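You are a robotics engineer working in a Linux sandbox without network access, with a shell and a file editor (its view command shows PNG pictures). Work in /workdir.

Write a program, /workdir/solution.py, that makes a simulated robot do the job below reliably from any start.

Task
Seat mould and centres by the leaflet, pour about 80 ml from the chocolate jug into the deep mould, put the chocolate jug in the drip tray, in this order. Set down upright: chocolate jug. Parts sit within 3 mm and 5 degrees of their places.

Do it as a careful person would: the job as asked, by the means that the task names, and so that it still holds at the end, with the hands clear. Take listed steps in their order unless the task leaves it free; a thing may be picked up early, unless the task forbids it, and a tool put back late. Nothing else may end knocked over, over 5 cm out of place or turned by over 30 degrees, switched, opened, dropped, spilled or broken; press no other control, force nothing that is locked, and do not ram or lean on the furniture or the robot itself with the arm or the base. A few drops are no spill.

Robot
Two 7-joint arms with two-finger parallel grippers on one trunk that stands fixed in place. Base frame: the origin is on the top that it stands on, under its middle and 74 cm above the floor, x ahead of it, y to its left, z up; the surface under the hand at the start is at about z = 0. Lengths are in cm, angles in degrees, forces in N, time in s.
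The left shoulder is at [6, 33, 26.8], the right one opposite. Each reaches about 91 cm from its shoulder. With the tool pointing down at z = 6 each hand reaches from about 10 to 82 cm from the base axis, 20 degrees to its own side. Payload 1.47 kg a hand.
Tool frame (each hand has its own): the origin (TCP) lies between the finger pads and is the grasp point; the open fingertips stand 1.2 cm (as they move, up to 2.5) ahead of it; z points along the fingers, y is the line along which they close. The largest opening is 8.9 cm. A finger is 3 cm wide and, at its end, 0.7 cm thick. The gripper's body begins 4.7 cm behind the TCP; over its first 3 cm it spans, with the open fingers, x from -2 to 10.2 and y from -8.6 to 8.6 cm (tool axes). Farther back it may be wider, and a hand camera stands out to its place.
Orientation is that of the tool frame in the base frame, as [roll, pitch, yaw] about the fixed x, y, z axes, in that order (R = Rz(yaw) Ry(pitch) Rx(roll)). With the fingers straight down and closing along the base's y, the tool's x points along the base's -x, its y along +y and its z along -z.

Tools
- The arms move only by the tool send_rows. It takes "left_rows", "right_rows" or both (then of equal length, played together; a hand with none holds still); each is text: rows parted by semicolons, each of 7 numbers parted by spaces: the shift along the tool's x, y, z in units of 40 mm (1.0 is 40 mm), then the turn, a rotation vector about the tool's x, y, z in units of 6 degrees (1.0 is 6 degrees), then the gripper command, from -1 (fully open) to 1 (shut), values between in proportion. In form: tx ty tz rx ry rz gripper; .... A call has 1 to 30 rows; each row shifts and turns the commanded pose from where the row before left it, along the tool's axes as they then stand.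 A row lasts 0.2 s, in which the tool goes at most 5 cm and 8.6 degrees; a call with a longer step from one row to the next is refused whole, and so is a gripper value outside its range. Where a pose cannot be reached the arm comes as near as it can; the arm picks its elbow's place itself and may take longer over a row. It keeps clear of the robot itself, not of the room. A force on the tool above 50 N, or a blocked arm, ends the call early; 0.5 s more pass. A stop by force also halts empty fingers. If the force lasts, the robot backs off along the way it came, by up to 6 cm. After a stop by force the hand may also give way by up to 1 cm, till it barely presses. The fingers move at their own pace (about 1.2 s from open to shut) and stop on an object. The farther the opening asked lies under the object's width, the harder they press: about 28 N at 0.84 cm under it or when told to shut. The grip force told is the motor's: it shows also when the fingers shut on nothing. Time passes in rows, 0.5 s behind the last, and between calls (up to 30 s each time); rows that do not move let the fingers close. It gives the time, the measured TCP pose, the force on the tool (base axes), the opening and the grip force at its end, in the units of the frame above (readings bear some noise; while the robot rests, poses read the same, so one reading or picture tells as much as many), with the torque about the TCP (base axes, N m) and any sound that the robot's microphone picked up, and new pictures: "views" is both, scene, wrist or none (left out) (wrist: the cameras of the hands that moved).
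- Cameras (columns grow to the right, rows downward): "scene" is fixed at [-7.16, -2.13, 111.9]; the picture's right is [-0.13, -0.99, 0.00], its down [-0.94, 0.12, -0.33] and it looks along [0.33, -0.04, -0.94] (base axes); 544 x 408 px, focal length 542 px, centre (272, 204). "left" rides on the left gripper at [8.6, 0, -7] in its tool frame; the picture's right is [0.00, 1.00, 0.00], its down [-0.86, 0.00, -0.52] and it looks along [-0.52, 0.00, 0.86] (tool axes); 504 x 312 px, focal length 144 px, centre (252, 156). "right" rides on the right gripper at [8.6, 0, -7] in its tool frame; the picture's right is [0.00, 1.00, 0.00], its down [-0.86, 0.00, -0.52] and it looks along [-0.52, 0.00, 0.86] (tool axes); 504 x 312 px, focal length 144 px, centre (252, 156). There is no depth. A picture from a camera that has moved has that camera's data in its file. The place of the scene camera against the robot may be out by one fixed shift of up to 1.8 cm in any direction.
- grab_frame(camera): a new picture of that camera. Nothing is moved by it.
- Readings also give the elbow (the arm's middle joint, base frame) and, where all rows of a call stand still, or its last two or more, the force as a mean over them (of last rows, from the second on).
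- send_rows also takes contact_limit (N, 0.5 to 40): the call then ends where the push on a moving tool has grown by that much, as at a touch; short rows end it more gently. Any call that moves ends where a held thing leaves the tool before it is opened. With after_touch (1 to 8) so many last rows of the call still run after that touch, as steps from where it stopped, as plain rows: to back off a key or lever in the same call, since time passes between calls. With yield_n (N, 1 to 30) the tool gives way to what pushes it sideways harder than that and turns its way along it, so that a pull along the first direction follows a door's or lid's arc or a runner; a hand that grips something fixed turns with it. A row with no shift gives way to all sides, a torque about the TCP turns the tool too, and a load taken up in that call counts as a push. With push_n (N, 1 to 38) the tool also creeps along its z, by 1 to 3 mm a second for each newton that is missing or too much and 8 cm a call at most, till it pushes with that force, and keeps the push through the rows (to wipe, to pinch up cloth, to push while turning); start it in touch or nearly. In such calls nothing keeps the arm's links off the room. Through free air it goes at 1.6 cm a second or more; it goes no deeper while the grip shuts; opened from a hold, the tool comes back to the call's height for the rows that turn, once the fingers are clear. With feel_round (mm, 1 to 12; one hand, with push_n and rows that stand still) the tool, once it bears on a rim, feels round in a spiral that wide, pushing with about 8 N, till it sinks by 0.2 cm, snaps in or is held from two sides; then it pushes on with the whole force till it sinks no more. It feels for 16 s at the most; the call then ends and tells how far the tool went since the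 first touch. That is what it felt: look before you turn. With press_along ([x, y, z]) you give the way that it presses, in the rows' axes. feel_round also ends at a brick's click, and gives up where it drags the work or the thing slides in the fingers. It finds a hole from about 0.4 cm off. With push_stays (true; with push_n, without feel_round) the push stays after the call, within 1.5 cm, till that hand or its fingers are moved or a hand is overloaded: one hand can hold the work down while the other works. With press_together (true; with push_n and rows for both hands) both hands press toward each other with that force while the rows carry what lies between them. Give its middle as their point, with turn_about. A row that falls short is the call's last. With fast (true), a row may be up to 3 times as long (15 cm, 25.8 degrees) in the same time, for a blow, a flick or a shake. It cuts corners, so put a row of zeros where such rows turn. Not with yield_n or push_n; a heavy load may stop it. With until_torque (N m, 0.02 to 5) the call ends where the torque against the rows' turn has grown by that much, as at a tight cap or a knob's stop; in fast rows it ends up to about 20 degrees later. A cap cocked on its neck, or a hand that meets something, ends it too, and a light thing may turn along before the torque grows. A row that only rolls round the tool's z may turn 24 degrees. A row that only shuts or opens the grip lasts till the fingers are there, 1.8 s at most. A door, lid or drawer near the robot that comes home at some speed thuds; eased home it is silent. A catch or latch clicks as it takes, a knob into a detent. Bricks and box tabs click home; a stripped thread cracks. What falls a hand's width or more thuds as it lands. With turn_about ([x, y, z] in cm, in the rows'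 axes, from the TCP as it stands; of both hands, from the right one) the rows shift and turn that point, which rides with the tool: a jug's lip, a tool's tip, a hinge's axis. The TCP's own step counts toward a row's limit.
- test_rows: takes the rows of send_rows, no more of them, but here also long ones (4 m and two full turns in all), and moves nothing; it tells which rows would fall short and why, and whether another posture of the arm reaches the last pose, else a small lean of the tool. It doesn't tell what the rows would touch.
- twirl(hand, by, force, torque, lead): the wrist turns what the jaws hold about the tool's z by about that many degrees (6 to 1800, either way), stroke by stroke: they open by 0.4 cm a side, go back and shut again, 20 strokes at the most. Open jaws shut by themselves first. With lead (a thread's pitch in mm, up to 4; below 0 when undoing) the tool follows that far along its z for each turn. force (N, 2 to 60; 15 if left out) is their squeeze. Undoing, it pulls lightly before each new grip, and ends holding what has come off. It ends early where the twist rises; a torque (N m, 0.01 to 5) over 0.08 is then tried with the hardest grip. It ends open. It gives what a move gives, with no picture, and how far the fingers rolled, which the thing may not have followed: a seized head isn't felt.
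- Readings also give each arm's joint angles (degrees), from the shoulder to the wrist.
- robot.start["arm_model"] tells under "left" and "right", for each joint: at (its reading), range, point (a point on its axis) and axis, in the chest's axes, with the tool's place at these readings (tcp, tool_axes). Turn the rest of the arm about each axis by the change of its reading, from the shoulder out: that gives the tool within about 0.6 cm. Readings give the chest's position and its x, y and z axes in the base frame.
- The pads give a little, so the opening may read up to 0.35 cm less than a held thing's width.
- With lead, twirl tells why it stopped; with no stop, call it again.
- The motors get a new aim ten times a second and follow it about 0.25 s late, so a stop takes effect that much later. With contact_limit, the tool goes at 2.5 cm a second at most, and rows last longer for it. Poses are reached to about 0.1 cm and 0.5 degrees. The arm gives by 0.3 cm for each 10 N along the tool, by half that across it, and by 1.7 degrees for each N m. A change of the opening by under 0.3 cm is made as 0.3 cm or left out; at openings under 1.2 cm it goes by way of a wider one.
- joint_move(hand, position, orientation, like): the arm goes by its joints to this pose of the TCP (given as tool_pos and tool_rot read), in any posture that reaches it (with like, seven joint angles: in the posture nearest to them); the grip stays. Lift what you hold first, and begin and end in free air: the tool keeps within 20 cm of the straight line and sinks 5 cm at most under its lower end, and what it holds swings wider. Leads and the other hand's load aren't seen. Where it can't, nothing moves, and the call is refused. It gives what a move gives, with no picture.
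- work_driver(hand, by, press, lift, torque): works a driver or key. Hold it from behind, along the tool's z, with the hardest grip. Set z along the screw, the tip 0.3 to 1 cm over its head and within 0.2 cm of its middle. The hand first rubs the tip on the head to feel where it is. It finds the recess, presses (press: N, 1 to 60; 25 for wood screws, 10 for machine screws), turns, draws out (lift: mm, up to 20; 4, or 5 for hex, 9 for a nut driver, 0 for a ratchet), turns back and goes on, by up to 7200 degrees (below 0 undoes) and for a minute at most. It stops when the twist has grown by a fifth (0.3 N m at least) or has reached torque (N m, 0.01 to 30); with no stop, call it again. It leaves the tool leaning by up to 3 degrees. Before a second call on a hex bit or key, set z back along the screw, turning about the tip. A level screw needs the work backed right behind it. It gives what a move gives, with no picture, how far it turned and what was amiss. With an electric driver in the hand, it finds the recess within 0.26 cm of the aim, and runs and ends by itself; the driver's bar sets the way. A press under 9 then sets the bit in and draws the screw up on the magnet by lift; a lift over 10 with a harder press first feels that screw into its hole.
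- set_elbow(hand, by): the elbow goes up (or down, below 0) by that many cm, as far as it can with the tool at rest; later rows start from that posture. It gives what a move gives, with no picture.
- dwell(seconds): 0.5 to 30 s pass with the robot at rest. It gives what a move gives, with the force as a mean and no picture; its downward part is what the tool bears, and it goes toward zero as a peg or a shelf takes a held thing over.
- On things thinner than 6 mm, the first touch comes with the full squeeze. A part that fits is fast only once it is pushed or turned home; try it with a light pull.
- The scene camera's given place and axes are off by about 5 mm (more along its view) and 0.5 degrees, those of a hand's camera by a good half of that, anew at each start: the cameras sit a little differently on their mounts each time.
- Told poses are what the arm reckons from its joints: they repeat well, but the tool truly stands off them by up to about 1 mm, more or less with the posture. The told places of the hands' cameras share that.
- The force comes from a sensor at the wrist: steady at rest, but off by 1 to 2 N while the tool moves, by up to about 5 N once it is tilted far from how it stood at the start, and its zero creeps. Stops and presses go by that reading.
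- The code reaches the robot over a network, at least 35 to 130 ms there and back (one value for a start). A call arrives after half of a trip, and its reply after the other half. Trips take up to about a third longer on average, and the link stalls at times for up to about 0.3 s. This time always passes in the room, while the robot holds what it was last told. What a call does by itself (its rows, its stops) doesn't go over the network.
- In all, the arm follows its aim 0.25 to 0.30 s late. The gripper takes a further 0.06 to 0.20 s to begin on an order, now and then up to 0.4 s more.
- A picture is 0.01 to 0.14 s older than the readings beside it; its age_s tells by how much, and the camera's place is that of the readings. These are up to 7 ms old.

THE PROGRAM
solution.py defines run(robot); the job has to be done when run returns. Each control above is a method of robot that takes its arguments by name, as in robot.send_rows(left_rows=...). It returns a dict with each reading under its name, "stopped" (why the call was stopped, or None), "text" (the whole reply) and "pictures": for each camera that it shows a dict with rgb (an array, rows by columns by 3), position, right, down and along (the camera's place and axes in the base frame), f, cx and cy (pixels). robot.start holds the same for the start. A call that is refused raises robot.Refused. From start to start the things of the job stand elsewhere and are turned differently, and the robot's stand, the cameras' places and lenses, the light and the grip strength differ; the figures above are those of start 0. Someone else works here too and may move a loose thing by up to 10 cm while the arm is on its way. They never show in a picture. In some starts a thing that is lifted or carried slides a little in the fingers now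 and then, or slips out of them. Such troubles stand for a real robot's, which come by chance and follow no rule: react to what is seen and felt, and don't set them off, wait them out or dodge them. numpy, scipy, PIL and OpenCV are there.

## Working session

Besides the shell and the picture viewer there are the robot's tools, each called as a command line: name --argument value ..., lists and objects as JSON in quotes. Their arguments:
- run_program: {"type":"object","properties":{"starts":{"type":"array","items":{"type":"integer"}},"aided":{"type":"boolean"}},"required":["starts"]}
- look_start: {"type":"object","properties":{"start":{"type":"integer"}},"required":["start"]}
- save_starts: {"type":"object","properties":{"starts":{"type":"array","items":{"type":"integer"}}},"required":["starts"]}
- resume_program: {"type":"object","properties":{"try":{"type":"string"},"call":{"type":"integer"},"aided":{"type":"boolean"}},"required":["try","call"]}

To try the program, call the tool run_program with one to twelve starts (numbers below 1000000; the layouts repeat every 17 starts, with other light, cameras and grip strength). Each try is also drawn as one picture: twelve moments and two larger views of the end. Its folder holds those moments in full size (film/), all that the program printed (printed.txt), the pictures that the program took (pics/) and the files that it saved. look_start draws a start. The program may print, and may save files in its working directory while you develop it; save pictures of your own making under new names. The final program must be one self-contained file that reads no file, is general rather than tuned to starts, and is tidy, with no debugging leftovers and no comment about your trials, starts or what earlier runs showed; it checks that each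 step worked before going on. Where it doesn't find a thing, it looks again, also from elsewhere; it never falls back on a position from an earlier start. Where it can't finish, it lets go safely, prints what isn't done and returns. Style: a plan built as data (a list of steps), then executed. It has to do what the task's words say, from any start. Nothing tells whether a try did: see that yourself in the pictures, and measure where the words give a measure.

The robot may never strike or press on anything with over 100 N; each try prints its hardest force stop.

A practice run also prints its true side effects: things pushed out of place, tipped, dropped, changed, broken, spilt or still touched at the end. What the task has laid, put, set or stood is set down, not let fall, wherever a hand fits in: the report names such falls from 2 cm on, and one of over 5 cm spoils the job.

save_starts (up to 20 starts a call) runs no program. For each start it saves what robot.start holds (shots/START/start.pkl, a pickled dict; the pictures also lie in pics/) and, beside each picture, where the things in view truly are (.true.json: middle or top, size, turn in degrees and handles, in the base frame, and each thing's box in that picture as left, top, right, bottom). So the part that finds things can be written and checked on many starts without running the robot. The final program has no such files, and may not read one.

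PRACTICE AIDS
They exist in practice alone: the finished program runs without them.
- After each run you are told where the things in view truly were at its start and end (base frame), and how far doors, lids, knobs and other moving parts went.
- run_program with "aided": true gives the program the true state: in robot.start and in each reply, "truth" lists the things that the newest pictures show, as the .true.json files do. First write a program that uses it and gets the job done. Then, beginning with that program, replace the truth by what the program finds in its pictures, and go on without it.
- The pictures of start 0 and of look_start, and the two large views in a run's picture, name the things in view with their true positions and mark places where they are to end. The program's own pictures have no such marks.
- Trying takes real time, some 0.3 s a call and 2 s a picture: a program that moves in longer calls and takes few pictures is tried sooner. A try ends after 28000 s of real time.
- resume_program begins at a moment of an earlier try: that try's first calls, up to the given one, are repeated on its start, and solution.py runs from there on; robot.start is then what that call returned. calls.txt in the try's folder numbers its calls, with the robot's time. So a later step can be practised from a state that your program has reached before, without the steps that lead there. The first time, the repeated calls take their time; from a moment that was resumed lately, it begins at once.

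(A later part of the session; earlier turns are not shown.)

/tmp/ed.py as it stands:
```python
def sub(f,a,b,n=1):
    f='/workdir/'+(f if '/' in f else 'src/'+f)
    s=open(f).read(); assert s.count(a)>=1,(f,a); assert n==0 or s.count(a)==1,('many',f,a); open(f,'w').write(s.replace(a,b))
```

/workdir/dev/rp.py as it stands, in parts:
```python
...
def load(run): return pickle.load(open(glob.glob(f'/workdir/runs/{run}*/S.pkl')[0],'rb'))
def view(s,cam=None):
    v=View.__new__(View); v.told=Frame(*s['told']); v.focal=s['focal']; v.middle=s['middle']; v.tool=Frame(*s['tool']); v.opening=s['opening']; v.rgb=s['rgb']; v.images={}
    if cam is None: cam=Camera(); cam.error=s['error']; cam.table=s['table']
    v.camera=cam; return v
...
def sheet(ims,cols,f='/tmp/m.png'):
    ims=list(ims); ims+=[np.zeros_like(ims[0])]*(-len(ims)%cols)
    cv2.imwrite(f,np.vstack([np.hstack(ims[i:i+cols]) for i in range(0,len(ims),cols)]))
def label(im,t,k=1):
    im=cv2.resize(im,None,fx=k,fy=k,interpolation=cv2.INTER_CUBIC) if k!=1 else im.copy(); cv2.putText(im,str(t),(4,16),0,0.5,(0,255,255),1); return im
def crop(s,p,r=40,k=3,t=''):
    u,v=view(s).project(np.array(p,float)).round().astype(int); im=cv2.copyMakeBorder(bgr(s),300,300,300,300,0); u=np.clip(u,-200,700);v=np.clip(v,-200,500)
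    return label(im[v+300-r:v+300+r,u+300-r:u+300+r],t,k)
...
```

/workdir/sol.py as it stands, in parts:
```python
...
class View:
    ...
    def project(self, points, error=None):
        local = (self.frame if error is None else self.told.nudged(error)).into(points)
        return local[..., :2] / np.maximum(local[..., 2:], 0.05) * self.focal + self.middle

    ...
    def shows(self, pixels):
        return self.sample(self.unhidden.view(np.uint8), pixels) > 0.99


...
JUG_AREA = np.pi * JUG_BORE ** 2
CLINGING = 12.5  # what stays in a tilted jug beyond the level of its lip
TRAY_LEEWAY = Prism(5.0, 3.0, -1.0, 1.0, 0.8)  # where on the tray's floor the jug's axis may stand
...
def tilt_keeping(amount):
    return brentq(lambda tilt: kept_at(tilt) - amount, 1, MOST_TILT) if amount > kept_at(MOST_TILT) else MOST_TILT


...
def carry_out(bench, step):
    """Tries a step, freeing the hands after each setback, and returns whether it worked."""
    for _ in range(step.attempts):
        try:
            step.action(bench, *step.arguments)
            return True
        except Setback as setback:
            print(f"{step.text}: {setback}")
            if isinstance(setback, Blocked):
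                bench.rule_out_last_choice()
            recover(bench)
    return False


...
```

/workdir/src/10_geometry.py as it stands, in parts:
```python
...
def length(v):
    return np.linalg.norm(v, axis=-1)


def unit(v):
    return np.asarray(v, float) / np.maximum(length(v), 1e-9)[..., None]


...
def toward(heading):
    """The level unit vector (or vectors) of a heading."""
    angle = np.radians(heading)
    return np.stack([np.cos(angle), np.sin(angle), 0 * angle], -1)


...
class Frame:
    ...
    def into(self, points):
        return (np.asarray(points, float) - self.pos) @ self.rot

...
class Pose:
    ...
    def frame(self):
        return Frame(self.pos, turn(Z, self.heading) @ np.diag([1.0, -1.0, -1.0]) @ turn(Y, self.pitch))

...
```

run_program --starts '[348,351,352,353,357,362,365]' --aided true

```text
start 348: the program ran to its end; ended at 902 s after 546 calls; force stops 0; side effects: none; picture: runs/048_start348/film.png
truly, at the start (base frame, cm): steel carrier middle [50.8, -1.1, 0.7], turned -110.0 degrees; deep mould middle [79.9, 11.4, 3.0], turned -5.0 degrees; marshmallow centre middle [8.8, -3.0, 1.3], turned -146.0 degrees; biscuit centre middle [7.1, 13.6, 1.0], turned 143.0 degrees; marzipan centre middle [13.0, 17.8, 1.0], turned 89.0 degrees; biscuit centre middle [17.1, 4.4, 1.8], turned -28.0 degrees; marzipan centre middle [24.2, 25.0, 1.0], turned 109.0 degrees; marshmallow centre middle [17.5, -12.7, 1.0], turned 77.0 degrees; marshmallow centre middle [23.6, -0.2, 1.8], turned 0.0 degrees; marzipan centre middle [21.4, 17.2, 1.0], turned -101.0 degrees; biscuit centre middle [21.0, 4.7, 1.8], turned -86.0 degrees; marzipan centre middle [28.9, 7.8, 1.8], turned 46.0 degrees; biscuit centre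 middle [33.8, 9.9, 1.0], turned 33.0 degrees; marshmallow centre middle [29.1, -10.7, 1.0], turned 99.0 degrees; chocolate jug middle [70.6, -6.1, 4.3], turned 108.0 degrees; drip tray top [90.9, -11.1, 0.4], turned 29.0 degrees
truly, at the end (base frame, cm): steel carrier middle [50.8, -1.1, 0.7], turned -110.0 degrees; deep mould middle [50.9, -1.1, 1.5], turned -111.0 degrees; marshmallow centre middle [51.9, -8.7, 1.9], turned -147.0 degrees; biscuit centre middle [56.6, 4.0, 1.9], turned -173.0 degrees; marzipan centre middle [55.1, -0.4, 1.9], turned 59.0 degrees; biscuit centre middle [53.4, -4.5, 1.9], turned -73.0 degrees; marzipan centre middle [53.3, 5.3, 1.9], turned 79.0 degrees; marshmallow centre middle [51.8, 1.1, 1.9], turned 122.0 degrees; marshmallow centre middle [50.1, -3.2, 1.9], turned 30.0 degrees; marzipan centre middle [48.5, -7.6, 1.9], turned -147.0 degrees; biscuit centre middle [48.3, 2.3, 1.9], turned -110.0 degrees; marzipan centre middle [46.8, -2.0, 1.9], turned 16.0 degrees; biscuit centre middle [45.1, -6.3, 1.9], turned 18.0 degrees; marshmallow centre middle [49.9, 6.5, 1.9], turned 130.0 degrees; chocolate jug middle [89.9, -11.9, 4.7], turned -16.0 degrees; drip tray top [90.9, -11.1, 0.4], turned 29.0 degrees
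seat a biscuit centre in row 1, place 3: the biscuit centre is no longer where it was
seat a biscuit centre in row 1, place 3: the biscuit centre is not to be seen where it was
About 71 of 96 ml are poured.
All done.
real 1282 cpu 92 pics 161

start 351: the program ran to its end; ended at 719 s after 463 calls; force stops 0; side effects: none; picture: runs/048_start351/film.png
truly, at the start (base frame, cm): steel carrier middle [20.7, 3.4, 0.7], turned -5.0 degrees; deep mould middle [41.7, -27.4, 3.0], turned -89.0 degrees; marshmallow centre middle [22.6, 39.6, 1.8], turned -97.0 degrees; biscuit centre middle [29.1, 41.2, 1.8], turned -117.0 degrees; marzipan centre middle [48.7, 43.3, 1.0], turned 4.0 degrees; biscuit centre middle [25.5, 34.5, 1.8], turned -146.0 degrees; marzipan centre middle [33.3, 35.1, 1.8], turned -129.0 degrees; marshmallow centre middle [20.4, 35.1, 1.8], turned -17.0 degrees; marshmallow centre middle [21.3, 29.3, 1.8], turned -97.0 degrees; marzipan centre middle [52.3, 29.3, 1.0], turned 111.0 degrees; biscuit centre middle [26.4, 28.6, 1.8], turned -97.0 degrees; marzipan centre middle [43.1, 30.8, 1.0], turned 162.0 degrees; biscuit centre middle [25.8, 23.5, 1.8], turned -97.0 degrees; marshmallow centre middle [20.6, 24.1, 1.8], turned -97.0 degrees; chocolate jug middle [23.5, -16.6, 4.3], turned 111.0 degrees; drip tray top [20.1, -36.3, 0.4], turned -95.0 degrees
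truly, at the end (base frame, cm): steel carrier middle [20.7, 3.4, 0.7], turned -5.0 degrees; deep mould middle [20.7, 3.4, 1.5], turned -5.0 degrees; marshmallow centre middle [27.7, 6.4, 1.9], turned -160.0 degrees; biscuit centre middle [14.2, 7.5, 1.9], turned 154.0 degrees; marzipan centre middle [18.7, 7.1, 1.9], turned -71.0 degrees; biscuit centre middle [23.2, 6.8, 1.9], turned -146.0 degrees; marzipan centre middle [22.7, -0.4, 1.9], turned 157.0 degrees; marshmallow centre middle [18.4, 3.6, 1.9], turned 28.0 degrees; marshmallow centre middle [22.9, 3.2, 1.9], turned -38.0 degrees; marzipan centre middle [13.9, 3.9, 1.9], turned 49.0 degrees; biscuit centre middle [18.0, -0.1, 1.9], turned -97.0 degrees; marzipan centre middle [27.6, 2.8, 1.9], turned 116.0 degrees; biscuit centre middle [27.2, -0.8, 1.9], turned -113.0 degrees; marshmallow centre middle [13.5, 0.4, 1.9], turned -97.0 degrees; chocolate jug middle [20.6, -35.8, 4.7], turned 42.0 degrees; drip tray top [20.1, -36.3, 0.4], turned -95.0 degrees
About 75 of 96 ml are poured.
All done.
real 1097 cpu 70 pics 145

start 352: the program ran to its end; ended at 814 s after 523 calls; force stops 0; side effects: none; picture: runs/048_start352/film.png
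truly, at the start (base frame, cm): steel carrier middle [35.7, 7.8, 0.7], turned 2.0 degrees; deep mould middle [48.8, -29.3, 3.0], turned -84.0 degrees; marshmallow centre middle [14.3, 39.8, 1.0], turned 143.0 degrees; biscuit centre middle [39.1, 52.8, 1.0], turned -67.0 degrees; marzipan centre middle [53.4, 40.6, 1.8], turned -99.0 degrees; biscuit centre middle [43.0, 35.2, 1.8], turned -86.0 degrees; marzipan centre middle [47.8, 35.6, 1.8], turned 119.0 degrees; marshmallow centre middle [21.5, 29.1, 1.0], turned -31.0 degrees; marshmallow centre middle [26.8, 35.9, 1.0], turned -156.0 degrees; marzipan centre middle [48.1, 29.5, 1.8], turned -109.0 degrees; biscuit centre middle [43.1, 31.1, 1.8], turned -109.0 degrees; marzipan centre middle [45.9, 22.6, 1.8], turned 34.0 degrees; biscuit centre middle [41.5, 26.2, 1.8], turned -109.0 degrees; marshmallow centre middle [34.9, 26.7, 1.8], turned 36.0 degrees; chocolate jug middle [23.3, -16.2, 4.3], turned -139.0 degrees; drip tray top [26.2, -34.4, 0.4], turned -129.0 degrees
truly, at the end (base frame, cm): steel carrier middle [35.7, 7.8, 0.7], turned 2.0 degrees; deep mould middle [35.7, 7.8, 1.5], turned 2.0 degrees; marshmallow centre middle [42.4, 11.6, 1.9], turned -171.0 degrees; biscuit centre middle [28.7, 11.2, 1.9], turned -142.0 degrees; marzipan centre middle [33.3, 11.3, 1.9], turned -144.0 degrees; biscuit centre middle [37.9, 11.5, 1.9], turned -131.0 degrees; marzipan centre middle [28.8, 7.5, 1.9], turned 43.0 degrees; marshmallow centre middle [37.9, 7.9, 1.9], turned -62.0 degrees; marshmallow centre middle [33.3, 7.8, 1.9], turned -170.0 degrees; marzipan centre middle [42.6, 8.0, 1.9], turned -140.0 degrees; biscuit centre middle [33.5, 4.3, 1.9], turned -139.0 degrees; marzipan centre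 middle [38.1, 4.3, 1.9], turned 4.0 degrees; biscuit centre middle [42.8, 4.5, 1.9], turned -139.0 degrees; marshmallow centre middle [29.0, 4.0, 1.9], turned 39.0 degrees; chocolate jug middle [26.0, -33.7, 4.7], turned 107.0 degrees; drip tray top [26.2, -34.4, 0.4], turned -129.0 degrees
seat a marshmallow centre in row 3, place 1: the marshmallow centre is no longer where it was
seat a marshmallow centre in row 3, place 1: the marshmallow centre is not to be seen where it was
seat a marzipan centre in row 2, place 4: the left arm was stopped: stopped in row 1 (left hand): the held thing left the tool; the commanded pose is now the measured one
About 75 of 97 ml are poured.
All done.
real 1273 cpu 85 pics 161

start 353: the program ran to its end; ended at 744 s after 487 calls; force stops 0; side effects: none; picture: runs/048_start353/film.png
truly, at the start (base frame, cm): steel carrier middle [41.1, 8.4, 0.7], turned -88.0 degrees; deep mould middle [49.1, -21.6, 3.0], turned -68.0 degrees; marshmallow centre middle [28.8, 45.9, 1.8], turned -111.0 degrees; biscuit centre middle [33.7, 44.0, 1.8], turned -111.0 degrees; marzipan centre middle [54.0, 43.9, 1.0], turned -159.0 degrees; biscuit centre middle [31.8, 39.1, 1.8], turned -111.0 degrees; marzipan centre middle [39.8, 36.9, 1.8], turned 86.0 degrees; marshmallow centre middle [26.9, 41.0, 1.8], turned -111.0 degrees; marshmallow centre middle [23.4, 35.3, 1.8], turned 117.0 degrees; marzipan centre middle [46.7, 32.4, 1.0], turned 76.0 degrees; biscuit centre middle [34.6, 35.9, 1.8], turned -74.0 degrees; marzipan centre middle [53.6, 13.4, 1.0], turned 24.0 degrees; biscuit centre middle [27.5, 30.4, 1.8], turned 109.0 degrees; marshmallow centre middle [23.1, 31.4, 1.8], turned -111.0 degrees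; chocolate jug middle [17.3, -15.8, 4.3], turned -144.0 degrees; drip tray top [30.1, -36.5, 0.4], turned -79.0 degrees
truly, at the end (base frame, cm): steel carrier middle [41.1, 8.4, 0.7], turned -88.0 degrees; deep mould middle [41.1, 8.4, 1.5], turned -88.0 degrees; marshmallow centre middle [45.0, 1.7, 1.9], turned 174.0 degrees; biscuit centre middle [44.5, 15.4, 1.9], turned -156.0 degrees; marzipan centre middle [44.7, 10.8, 1.9], turned 156.0 degrees; biscuit centre middle [44.8, 6.3, 1.9], turned -156.0 degrees; marzipan centre middle [40.9, 15.2, 1.9], turned 55.0 degrees; marshmallow centre middle [41.0, 10.6, 1.9], turned -142.0 degrees; marshmallow centre middle [41.2, 6.1, 1.9], turned 86.0 degrees; marzipan centre middle [41.4, 1.6, 1.9], turned 30.0 degrees; biscuit centre middle [37.4, 10.5, 1.9], turned -119.0 degrees; marzipan centre middle [37.7, 6.0, 1.9], turned 9.0 degrees; biscuit centre middle [37.8, 1.4, 1.9], turned 79.0 degrees; marshmallow centre middle [37.3, 15.0, 1.9], turned -126.0 degrees; chocolate jug middle [29.5, -36.0, 4.7], turned 139.0 degrees; drip tray top [30.1, -36.5, 0.4], turned -79.0 degrees
About 75 of 96 ml are poured.
All done.
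real 1168 cpu 77 pics 146

start 357: the program ran to its end; ended at 953 s after 592 calls; force stops 0; side effects: none; picture: runs/048_start357/film.png
truly, at the start (base frame, cm): steel carrier middle [20.7, -8.2, 0.7], turned 9.0 degrees; deep mould middle [46.6, -37.2, 3.0], turned -82.0 degrees; marshmallow centre middle [24.6, 34.8, 1.0], turned -32.0 degrees; biscuit centre middle [42.3, 38.3, 1.3], turned -122.0 degrees; marzipan centre middle [49.6, 38.6, 1.0], turned 179.0 degrees; biscuit centre middle [43.8, 28.7, 1.8], turned 21.0 degrees; marzipan centre middle [52.6, 26.8, 1.8], turned 75.0 degrees; marshmallow centre middle [35.1, 28.6, 1.0], turned -89.0 degrees; marshmallow centre middle [23.2, 10.4, 1.0], turned -125.0 degrees; marzipan centre middle [49.8, 22.5, 1.8], turned 76.0 degrees; biscuit centre middle [42.9, 23.7, 1.8], turned 46.0 degrees; marzipan centre middle [40.9, 2.8, 1.0], turned 42.0 degrees; biscuit centre middle [50.2, 9.4, 1.0], turned 78.0 degrees; marshmallow centre middle [18.5, 11.3, 1.0], turned -159.0 degrees; chocolate jug middle [26.2, -27.4, 4.3], turned -128.0 degrees; drip tray top [26.7, -43.1, 0.4], turned -73.0 degrees
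truly, at the end (base frame, cm): steel carrier middle [20.7, -8.2, 0.7], turned 9.0 degrees; deep mould middle [20.7, -8.2, 1.5], turned 9.0 degrees; marshmallow centre middle [27.0, -3.6, 1.9], turned -48.0 degrees; biscuit centre middle [13.4, -5.7, 1.9], turned 143.0 degrees; biscuit centre middle [22.4, -4.4, 1.9], turned -39.0 degrees; marzipan centre middle [14.0, -9.3, 1.9], turned 0.0 degrees; marshmallow centre middle [14.6, -12.8, 1.9], turned -156.0 degrees; marzipan centre middle [27.5, -7.1, 1.9], turned 30.0 degrees; biscuit centre middle [19.1, -12.1, 1.9], turned -14.0 degrees; marzipan centre middle [23.5, -11.4, 1.9], turned 12.0 degrees; biscuit centre middle [28.0, -10.7, 1.9], turned 48.0 degrees; marshmallow centre middle [22.9, -7.9, 1.9], turned -174.0 degrees; chocolate jug middle [26.6, -42.4, 4.7], turned 105.0 degrees; drip tray top [26.7, -43.1, 0.4], turned -73.0 degrees; mould rest middle [46.7, -37.2, 1.0], turned -82.0 degrees; white board middle [45.4, 26.0, 0.4], turned -91.0 degrees
seat a marshmallow centre in row 2, place 3: the marshmallow centre is not where it should be between the fingers
seat a biscuit centre in row 3, place 4: the left arm was stopped: stopped in row 4 (left hand): the held thing left the tool; the commanded pose is now the measured one
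seat a biscuit centre in row 3, place 4: the biscuit centre is not to be seen where it was
About 77 of 97 ml are poured.
All done.
real 1328 cpu 77 pics 173

start 362: the program ran to its end; ended at 827 s after 508 calls; force stops 0; side effects: none; picture: runs/048_start362/film.png
truly, at the start (base frame, cm): steel carrier middle [48.0, -14.9, 0.7], turned -15.0 degrees; deep mould middle [71.7, 12.5, 3.0], turned -1.0 degrees; marshmallow centre middle [11.2, 12.2, 1.0], turned -32.0 degrees; biscuit centre middle [19.0, 12.5, 1.0], turned -99.0 degrees; marzipan centre middle [1.0, 9.1, 1.0], turned 63.0 degrees; biscuit centre middle [16.9, -2.0, 1.8], turned -2.0 degrees; marzipan centre middle [19.6, 3.6, 1.8], turned 24.0 degrees; marshmallow centre middle [16.7, -7.2, 1.8], turned -2.0 degrees; marshmallow centre middle [23.3, -9.6, 1.8], turned -55.0 degrees; marzipan centre middle [31.8, 9.6, 1.0], turned -4.0 degrees; biscuit centre middle [22.1, -2.1, 1.8], turned -2.0 degrees; marzipan centre middle [26.1, 4.6, 1.8], turned 164.0 degrees; biscuit centre middle [26.6, -4.6, 1.8], turned -106.0 degrees; marshmallow centre middle [28.1, -10.7, 1.8], turned 136.0 degrees; chocolate jug middle [67.4, -2.4, 4.3], turned -94.0 degrees; drip tray top [87.8, -7.9, 0.4], turned 17.0 degrees
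truly, at the end (base frame, cm): steel carrier middle [48.0, -14.9, 0.7], turned -15.0 degrees; deep mould middle [48.1, -14.9, 1.5], turned -15.0 degrees; marshmallow centre middle [40.5, -16.5, 1.9], turned -93.0 degrees; biscuit centre middle [53.7, -20.0, 1.9], turned -158.0 degrees; marzipan centre middle [49.4, -18.9, 1.9], turned 58.0 degrees; biscuit centre middle [44.9, -17.7, 1.9], turned 13.0 degrees; marzipan centre middle [54.6, -16.7, 1.9], turned -22.0 degrees; marshmallow centre middle [50.3, -15.5, 1.9], turned 28.0 degrees; marshmallow centre middle [45.8, -14.3, 1.9], turned -40.0 degrees; marzipan centre middle [46.8, -10.8, 1.9], turned -33.0 degrees; biscuit centre middle [51.2, -12.0, 1.9], turned 13.0 degrees; marzipan centre middle [41.5, -13.0, 1.9], turned 133.0 degrees; biscuit centre middle [42.4, -9.6, 1.9], turned -90.0 degrees; marshmallow centre middle [55.6, -13.2, 1.9], turned 152.0 degrees; chocolate jug middle [87.0, -8.1, 4.7], turned -164.0 degrees; drip tray top [87.8, -7.9, 0.4], turned 17.0 degrees
seat a marzipan centre in row 3, place 3: the right arm was stopped: stopped in row 1 (right hand): the held thing left the tool; the commanded pose is now the measured one
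seat a marzipan centre in row 3, place 3: the marzipan centre is not to be seen where it was
About 83 of 97 ml are poured.
All done.
real 1250 cpu 83 pics 154

start 365: the program ran to its end; ended at 1087 s after 674 calls; force stops 0; side effects: none; picture: runs/048_start365/film.png
truly, at the start (base frame, cm): steel carrier middle [50.8, -1.1, 0.7], turned -110.0 degrees; deep mould middle [79.9, 11.4, 3.0], turned -5.0 degrees; marshmallow centre middle [8.8, -3.0, 1.3], turned -146.0 degrees; biscuit centre middle [7.2, 13.6, 1.0], turned 143.0 degrees; marzipan centre middle [13.0, 17.8, 1.0], turned 89.0 degrees; biscuit centre middle [17.1, 4.4, 1.8], turned -28.0 degrees; marzipan centre middle [24.2, 25.0, 1.0], turned 109.0 degrees; marshmallow centre middle [17.5, -12.7, 1.0], turned 77.0 degrees; marshmallow centre middle [23.6, -0.2, 1.8], turned 0.0 degrees; marzipan centre middle [21.4, 17.2, 1.0], turned -101.0 degrees; biscuit centre middle [21.0, 4.7, 1.8], turned -86.0 degrees; marzipan centre middle [28.9, 7.8, 1.8], turned 46.0 degrees; biscuit centre middle [33.8, 9.9, 1.0], turned 33.0 degrees; marshmallow centre middle [29.1, -10.7, 1.0], turned 99.0 degrees; chocolate jug middle [70.6, -6.1, 4.3], turned 108.0 degrees; drip tray top [90.9, -11.1, 0.4], turned 29.0 degrees
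truly, at the end (base frame, cm): steel carrier middle [50.8, -1.1, 0.7], turned -110.0 degrees; deep mould middle [50.8, -1.1, 1.5], turned -111.0 degrees; marshmallow centre middle [51.7, -8.7, 1.9], turned -91.0 degrees; biscuit centre middle [56.6, 4.0, 1.9], turned -170.0 degrees; marzipan centre middle [55.0, -0.3, 1.9], turned 97.0 degrees; biscuit centre middle [53.3, -4.5, 1.9], turned -73.0 degrees; marzipan centre middle [53.3, 5.2, 1.9], turned 68.0 degrees; marshmallow centre middle [51.5, 1.1, 1.9], turned 150.0 degrees; marshmallow centre middle [50.0, -3.3, 1.9], turned 31.0 degrees; marzipan centre middle [48.3, -7.6, 1.9], turned -147.0 degrees; biscuit centre middle [48.2, 2.3, 1.9], turned -117.0 degrees; marzipan centre middle [46.6, -2.1, 1.9], turned 16.0 degrees; biscuit centre middle [45.0, -6.4, 1.9], turned 5.0 degrees; marshmallow centre middle [49.8, 6.6, 1.9], turned 130.0 degrees; chocolate jug middle [87.7, -12.1, 4.7], turned -162.0 degrees; drip tray top [90.9, -11.1, 0.4], turned 29.0 degrees
seat a marshmallow centre in row 2, place 3: the marshmallow centre is no longer where it was
seat a marshmallow centre in row 2, place 3: the marshmallow centre is not to be seen where it was
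seat a marshmallow centre in row 3, place 1: the left arm was stopped: stopped in row 1 (left hand): the held thing left the tool; the commanded pose is now the measured one
seat a marzipan centre in row 2, place 4: the marzipan is not in the right hand
pour 80 ml into the mould: the jug has slid in the hand
About 72 of 96 ml are poured.
All done.
real 1657 cpu 106 pics 204
```

```bash
cd /workdir && ./py - <<'E'
from rp import *
import collections
best=collections.defaultdict(list)
for d in sorted(glob.glob('/workdir/runs/04[158]_start*/S.pkl')):
    run=d.split('/')[3]; S=load(run)
    for i,s in enumerate(S):
        v=view(s)
        for t in s['truth'] or []:
            if 'centre' not in t['name']: continue
            p=np.array(t['centre']); d_=length(p-v.frame.pos); px=v.project(p)
            if d_<17 and 40<px[0]<460 and 30<px[1]<280 and v.shows(px[None]+np.array([[0,0],[14,0],[-14,0],[0,14],[0,-14]])).all():
                tl=t.get('tilt',0); k=0 if tl<3 else 180 if tl>177 else 90 if 85<tl<95 else None
                if k is not None: best[t['name'].split()[0],k].append((d_,run,i,crop(s,p,20,5,f"{t['name'][:6]} {tl}")))
ims=[]
for kind in ('marshmallow','biscuit','marzipan'):
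    for k in (0,180,90):
        L=sorted(best[kind,k],key=lambda x:x[0]); seen=set(); n=0
        for x in L:
            if x[1] in seen: continue
            seen.add(x[1]); ims.append(x[3]); n+=1
            if n==(3 if k!=90 else 2): break
        ims+= [np.zeros((200,200,3),np.uint8)]*((3 if k!=90 else 2)-n)
sheet(ims,8)
E
```

```text
(no output)
```

View /tmp/m.png

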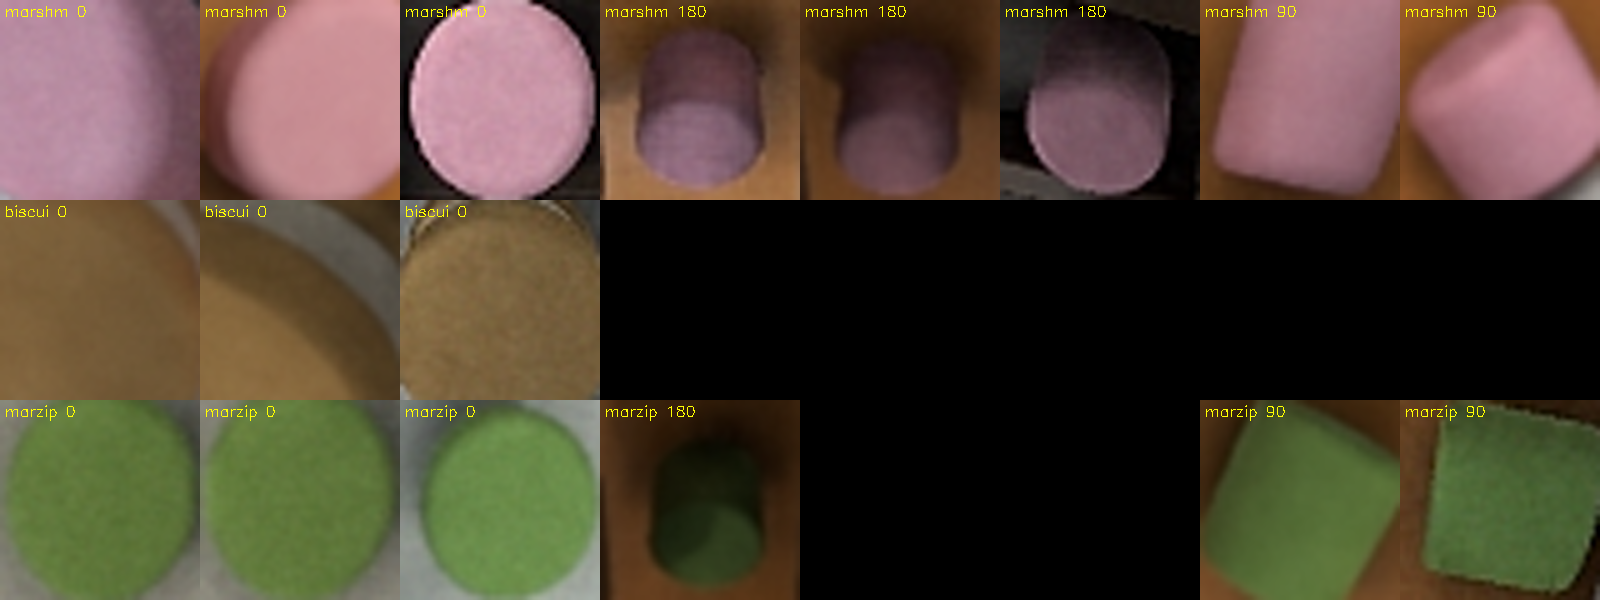

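```bash
cd /workdir && ./py - <<'E'
from rp import *
import collections
best=collections.defaultdict(list)
for d in sorted(glob.glob('/workdir/runs/0[34]*_start*/S.pkl')):
    run=d.split('/')[3]
    try: S=load(run)
    except Exception: continue
    for i,s in enumerate(S):
        if 'table' not in s or 'error' not in s: continue
        v=view(s)
        for t in s['truth'] or []:
            if 'centre' not in t['name'] or not 85<t.get('tilt',0)<95: continue
            p=np.array(t['centre']); d_=length(p-v.frame.pos); px=v.project(p)
            side=abs(unit(p-v.frame.pos)@toward(t['yaw']+90))
            if side<0.3 and 150<px[0]<350 and 30<px[1]<250 and v.shows(px[None]+np.array([[0,0],[14,0],[-14,0],[0,14],[0,-14]])).all():
                r=int(2.0*144/v.frame.into(p)[2])
                best[t['name'].split()[0]].append((d_,run,i,label(cv2.resize(crop(s,p,r,1,''),(260,260),interpolation=cv2.INTER_CUBIC),f"{run[:3]}{run[-4:]} d{d_:.0f}")))
ims=[]
for kind in ('marshmallow','biscuit','marzipan'):
    L=sorted(best[kind],key=lambda x:x[0]); seen=set(); n=0
    for x in L:
        if x[1] in seen: continue
        seen.add(x[1]); ims.append(x[3]); n+=1
        if n==6: break
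    ims+= [np.zeros((260,260,3),np.uint8)]*(6-n)
sheet(ims,6)
E
```

```text
Traceback (most recent call last):
  File "<stdin>", line 11, in <module>
KeyError: 'truth'
```

View /tmp/m.png

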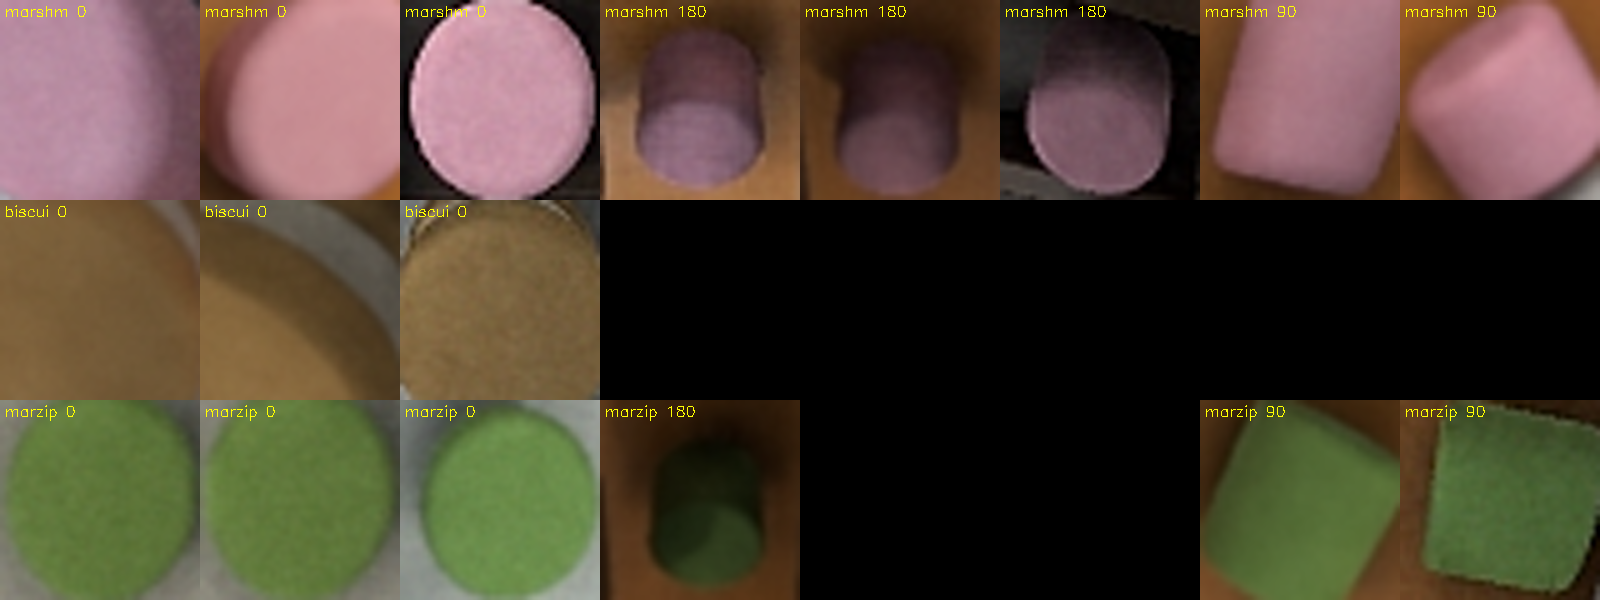

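```bash
cd /workdir && cat > dev/ends.py <<'E'
from rp import *
import collections
best=collections.defaultdict(list)
for d in sorted(glob.glob('/workdir/runs/0[234]*_start*/S.pkl')):
    run=d.split('/')[3]
    try: S=load(run)
    except Exception: continue
    if not isinstance(S,list): continue
    for i,s in enumerate(S):
        if 'table' not in s or 'error' not in s or 'truth' not in s: continue
        v=view(s)
        for t in s['truth'] or []:
            if 'centre' not in t['name'] or not 85<t.get('tilt',0)<95: continue
            p=np.array(t['centre']); d_=length(p-v.frame.pos); px=v.project(p)
            side=abs(unit(p-v.frame.pos)@toward(t['yaw']+90))
            if side<0.3 and 150<px[0]<350 and 30<px[1]<250 and v.shows(px[None]+np.array([[0,0],[14,0],[-14,0],[0,14],[0,-14]])).all():
                r=int(2.0*144/v.frame.into(p)[2])
                best[t['name'].split()[0]].append((d_,run,i,label(cv2.resize(crop(s,p,r,1,''),(260,260),interpolation=cv2.INTER_CUBIC),f"{run[:3]}{run[-4:]} d{d_:.0f}")))
ims=[]
for kind in ('marshmallow','biscuit','marzipan'):
    L=sorted(best[kind],key=lambda x:x[0]); seen=set(); n=0
    for x in L:
        if x[1] in seen: continue
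        seen.add(x[1]); ims.append(x[3]); n+=1
        if n==6: break
    ims+= [np.zeros((260,260,3),np.uint8)]*(6-n)
sheet(ims,6)
E
./py dev/ends.py && echo ok
```

```text
ok
```

View /tmp/m.png

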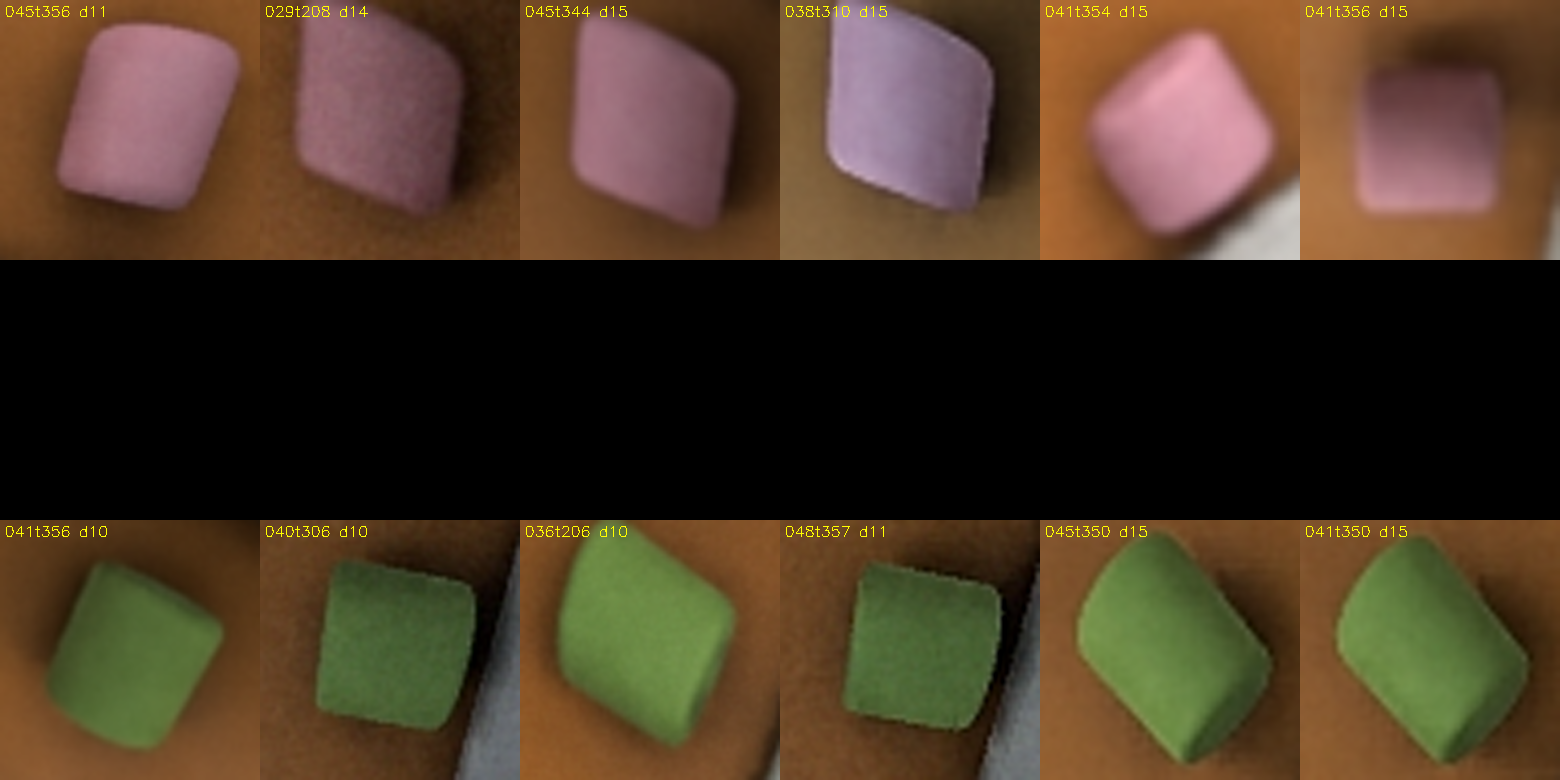

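```bash
cd /workdir && ./py - <<'E'
from ed import sub
sub('64_jug.py','CLINGING = 12.5 ','CLINGING = 14.5 ')
sub('90_plan.py','''        except Setback as setback:
            print(f"{step.text}: {setback}")''','''        except (Setback, ValueError, LookupError) as setback:  # the last two where a picture gives nothing to go by
            print(f"{step.text}: {setback}")''')
E
./build.sh dev/log.py; awk 'length>120{print FILENAME":"FNR": "$0}' src/*.py; ./py -c "
from sol import *
print([(f,round(tilt_keeping(max(f-80,CLINGING)),1)) for f in (92,94,95,96,97,98,100,104)])"; dev/rep.sh 048 40 | grep -v "TRUTH" | cut -c1-120
```

```text
[(92, 89.9), (94, 89.9), (95, 89.1), (96, 88.1), (97, 87.3), (98, 86.7), (100, 85.5), (104, 83.5)]
== 048_start348
 1  348.3 SETBACK the biscuit centre is no longer where it was
 1  351.8 SETBACK the biscuit centre is not to be seen where it was
 1  690.2     gauge 95.66116957617321
 1  745.8     tilt_keeping 61.16764997914022
 1  745.8     tilt_keeping 86.89067461336892
 1  896.4     gauge 24.279484664003355
== 048_start351
 1  550.1     gauge 96.14675926945327
 1  603.3     tilt_keeping 61.04782361477418
 1  603.3     tilt_keeping 86.57719770338653
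 1  709.7     gauge 20.880356811042883
== 048_start352
 1  214.4 SETBACK the marshmallow centre is no longer where it was
 1  222.9 SETBACK the marshmallow centre is not to be seen where it was
 1  515.1 SETBACK the left arm was stopped: stopped in row 1 (left hand): the held thing left the tool; the commanded po
 1  620.5     gauge 97.11793865601342
 1  705.9     tilt_keeping 60.80826177369737
 1  705.9     tilt_keeping 85.99302290326612
 1  803.2     gauge 21.851536197603018
== 048_start353
 1  556.9     gauge 95.66116957617321
 1  647.4     tilt_keeping 61.16764997914022
 1  647.4     tilt_keeping 86.89067461336892
 1  737.4     gauge 20.880356811042883
== 048_start357
 1  196.4 SETBACK the marshmallow centre is not where it should be between the fingers
 1  468.8 SETBACK the left arm was stopped: stopped in row 4 (left hand): the held thing left the tool; the commanded po
 1  486.8 SETBACK the biscuit centre is not to be seen where it was
 1  750.3     gauge 96.63234896273335
 1  845.2     tilt_keeping 60.92801425623221
 1  845.2     tilt_keeping 86.28223162325418
 1  947.4     gauge 19.90917742448275
== 048_start362
 1  525.6 SETBACK the right arm was stopped: stopped in row 1 (right hand): the held thing left the tool; the commanded 
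 1  534.5 SETBACK the marzipan centre is not to be seen where it was
 1  674.7     gauge 97.11793865601342
 1  729.2     tilt_keeping 60.80826177369737
 1  729.2     tilt_keeping 85.99302290326612
 1  822.2     gauge 14.082101105121943
== 048_start365
 1  164.4 SETBACK the marshmallow centre is no longer where it was
 1  167.1 SETBACK the marshmallow centre is not to be seen where it was
 1  241.2 SETBACK the left arm was stopped: stopped in row 1 (left hand): the held thing left the tool; the commanded po
 1  606.4 SETBACK the marzipan is not in the right hand
 1  735.4     gauge 95.66116957617321
 1  793.2     tilt_keeping 61.16764997914022
 1  793.2     tilt_keeping 86.89067461336892
 1  840.2 SETBACK the jug has slid in the hand
 1  858.0     gauge 26.707433130403686
 1  889.5     tilt_keeping 61.16764997914022
 1  889.5     tilt_keeping 86.89067461336892
 1 1081.6     gauge 23.308305277443218
```

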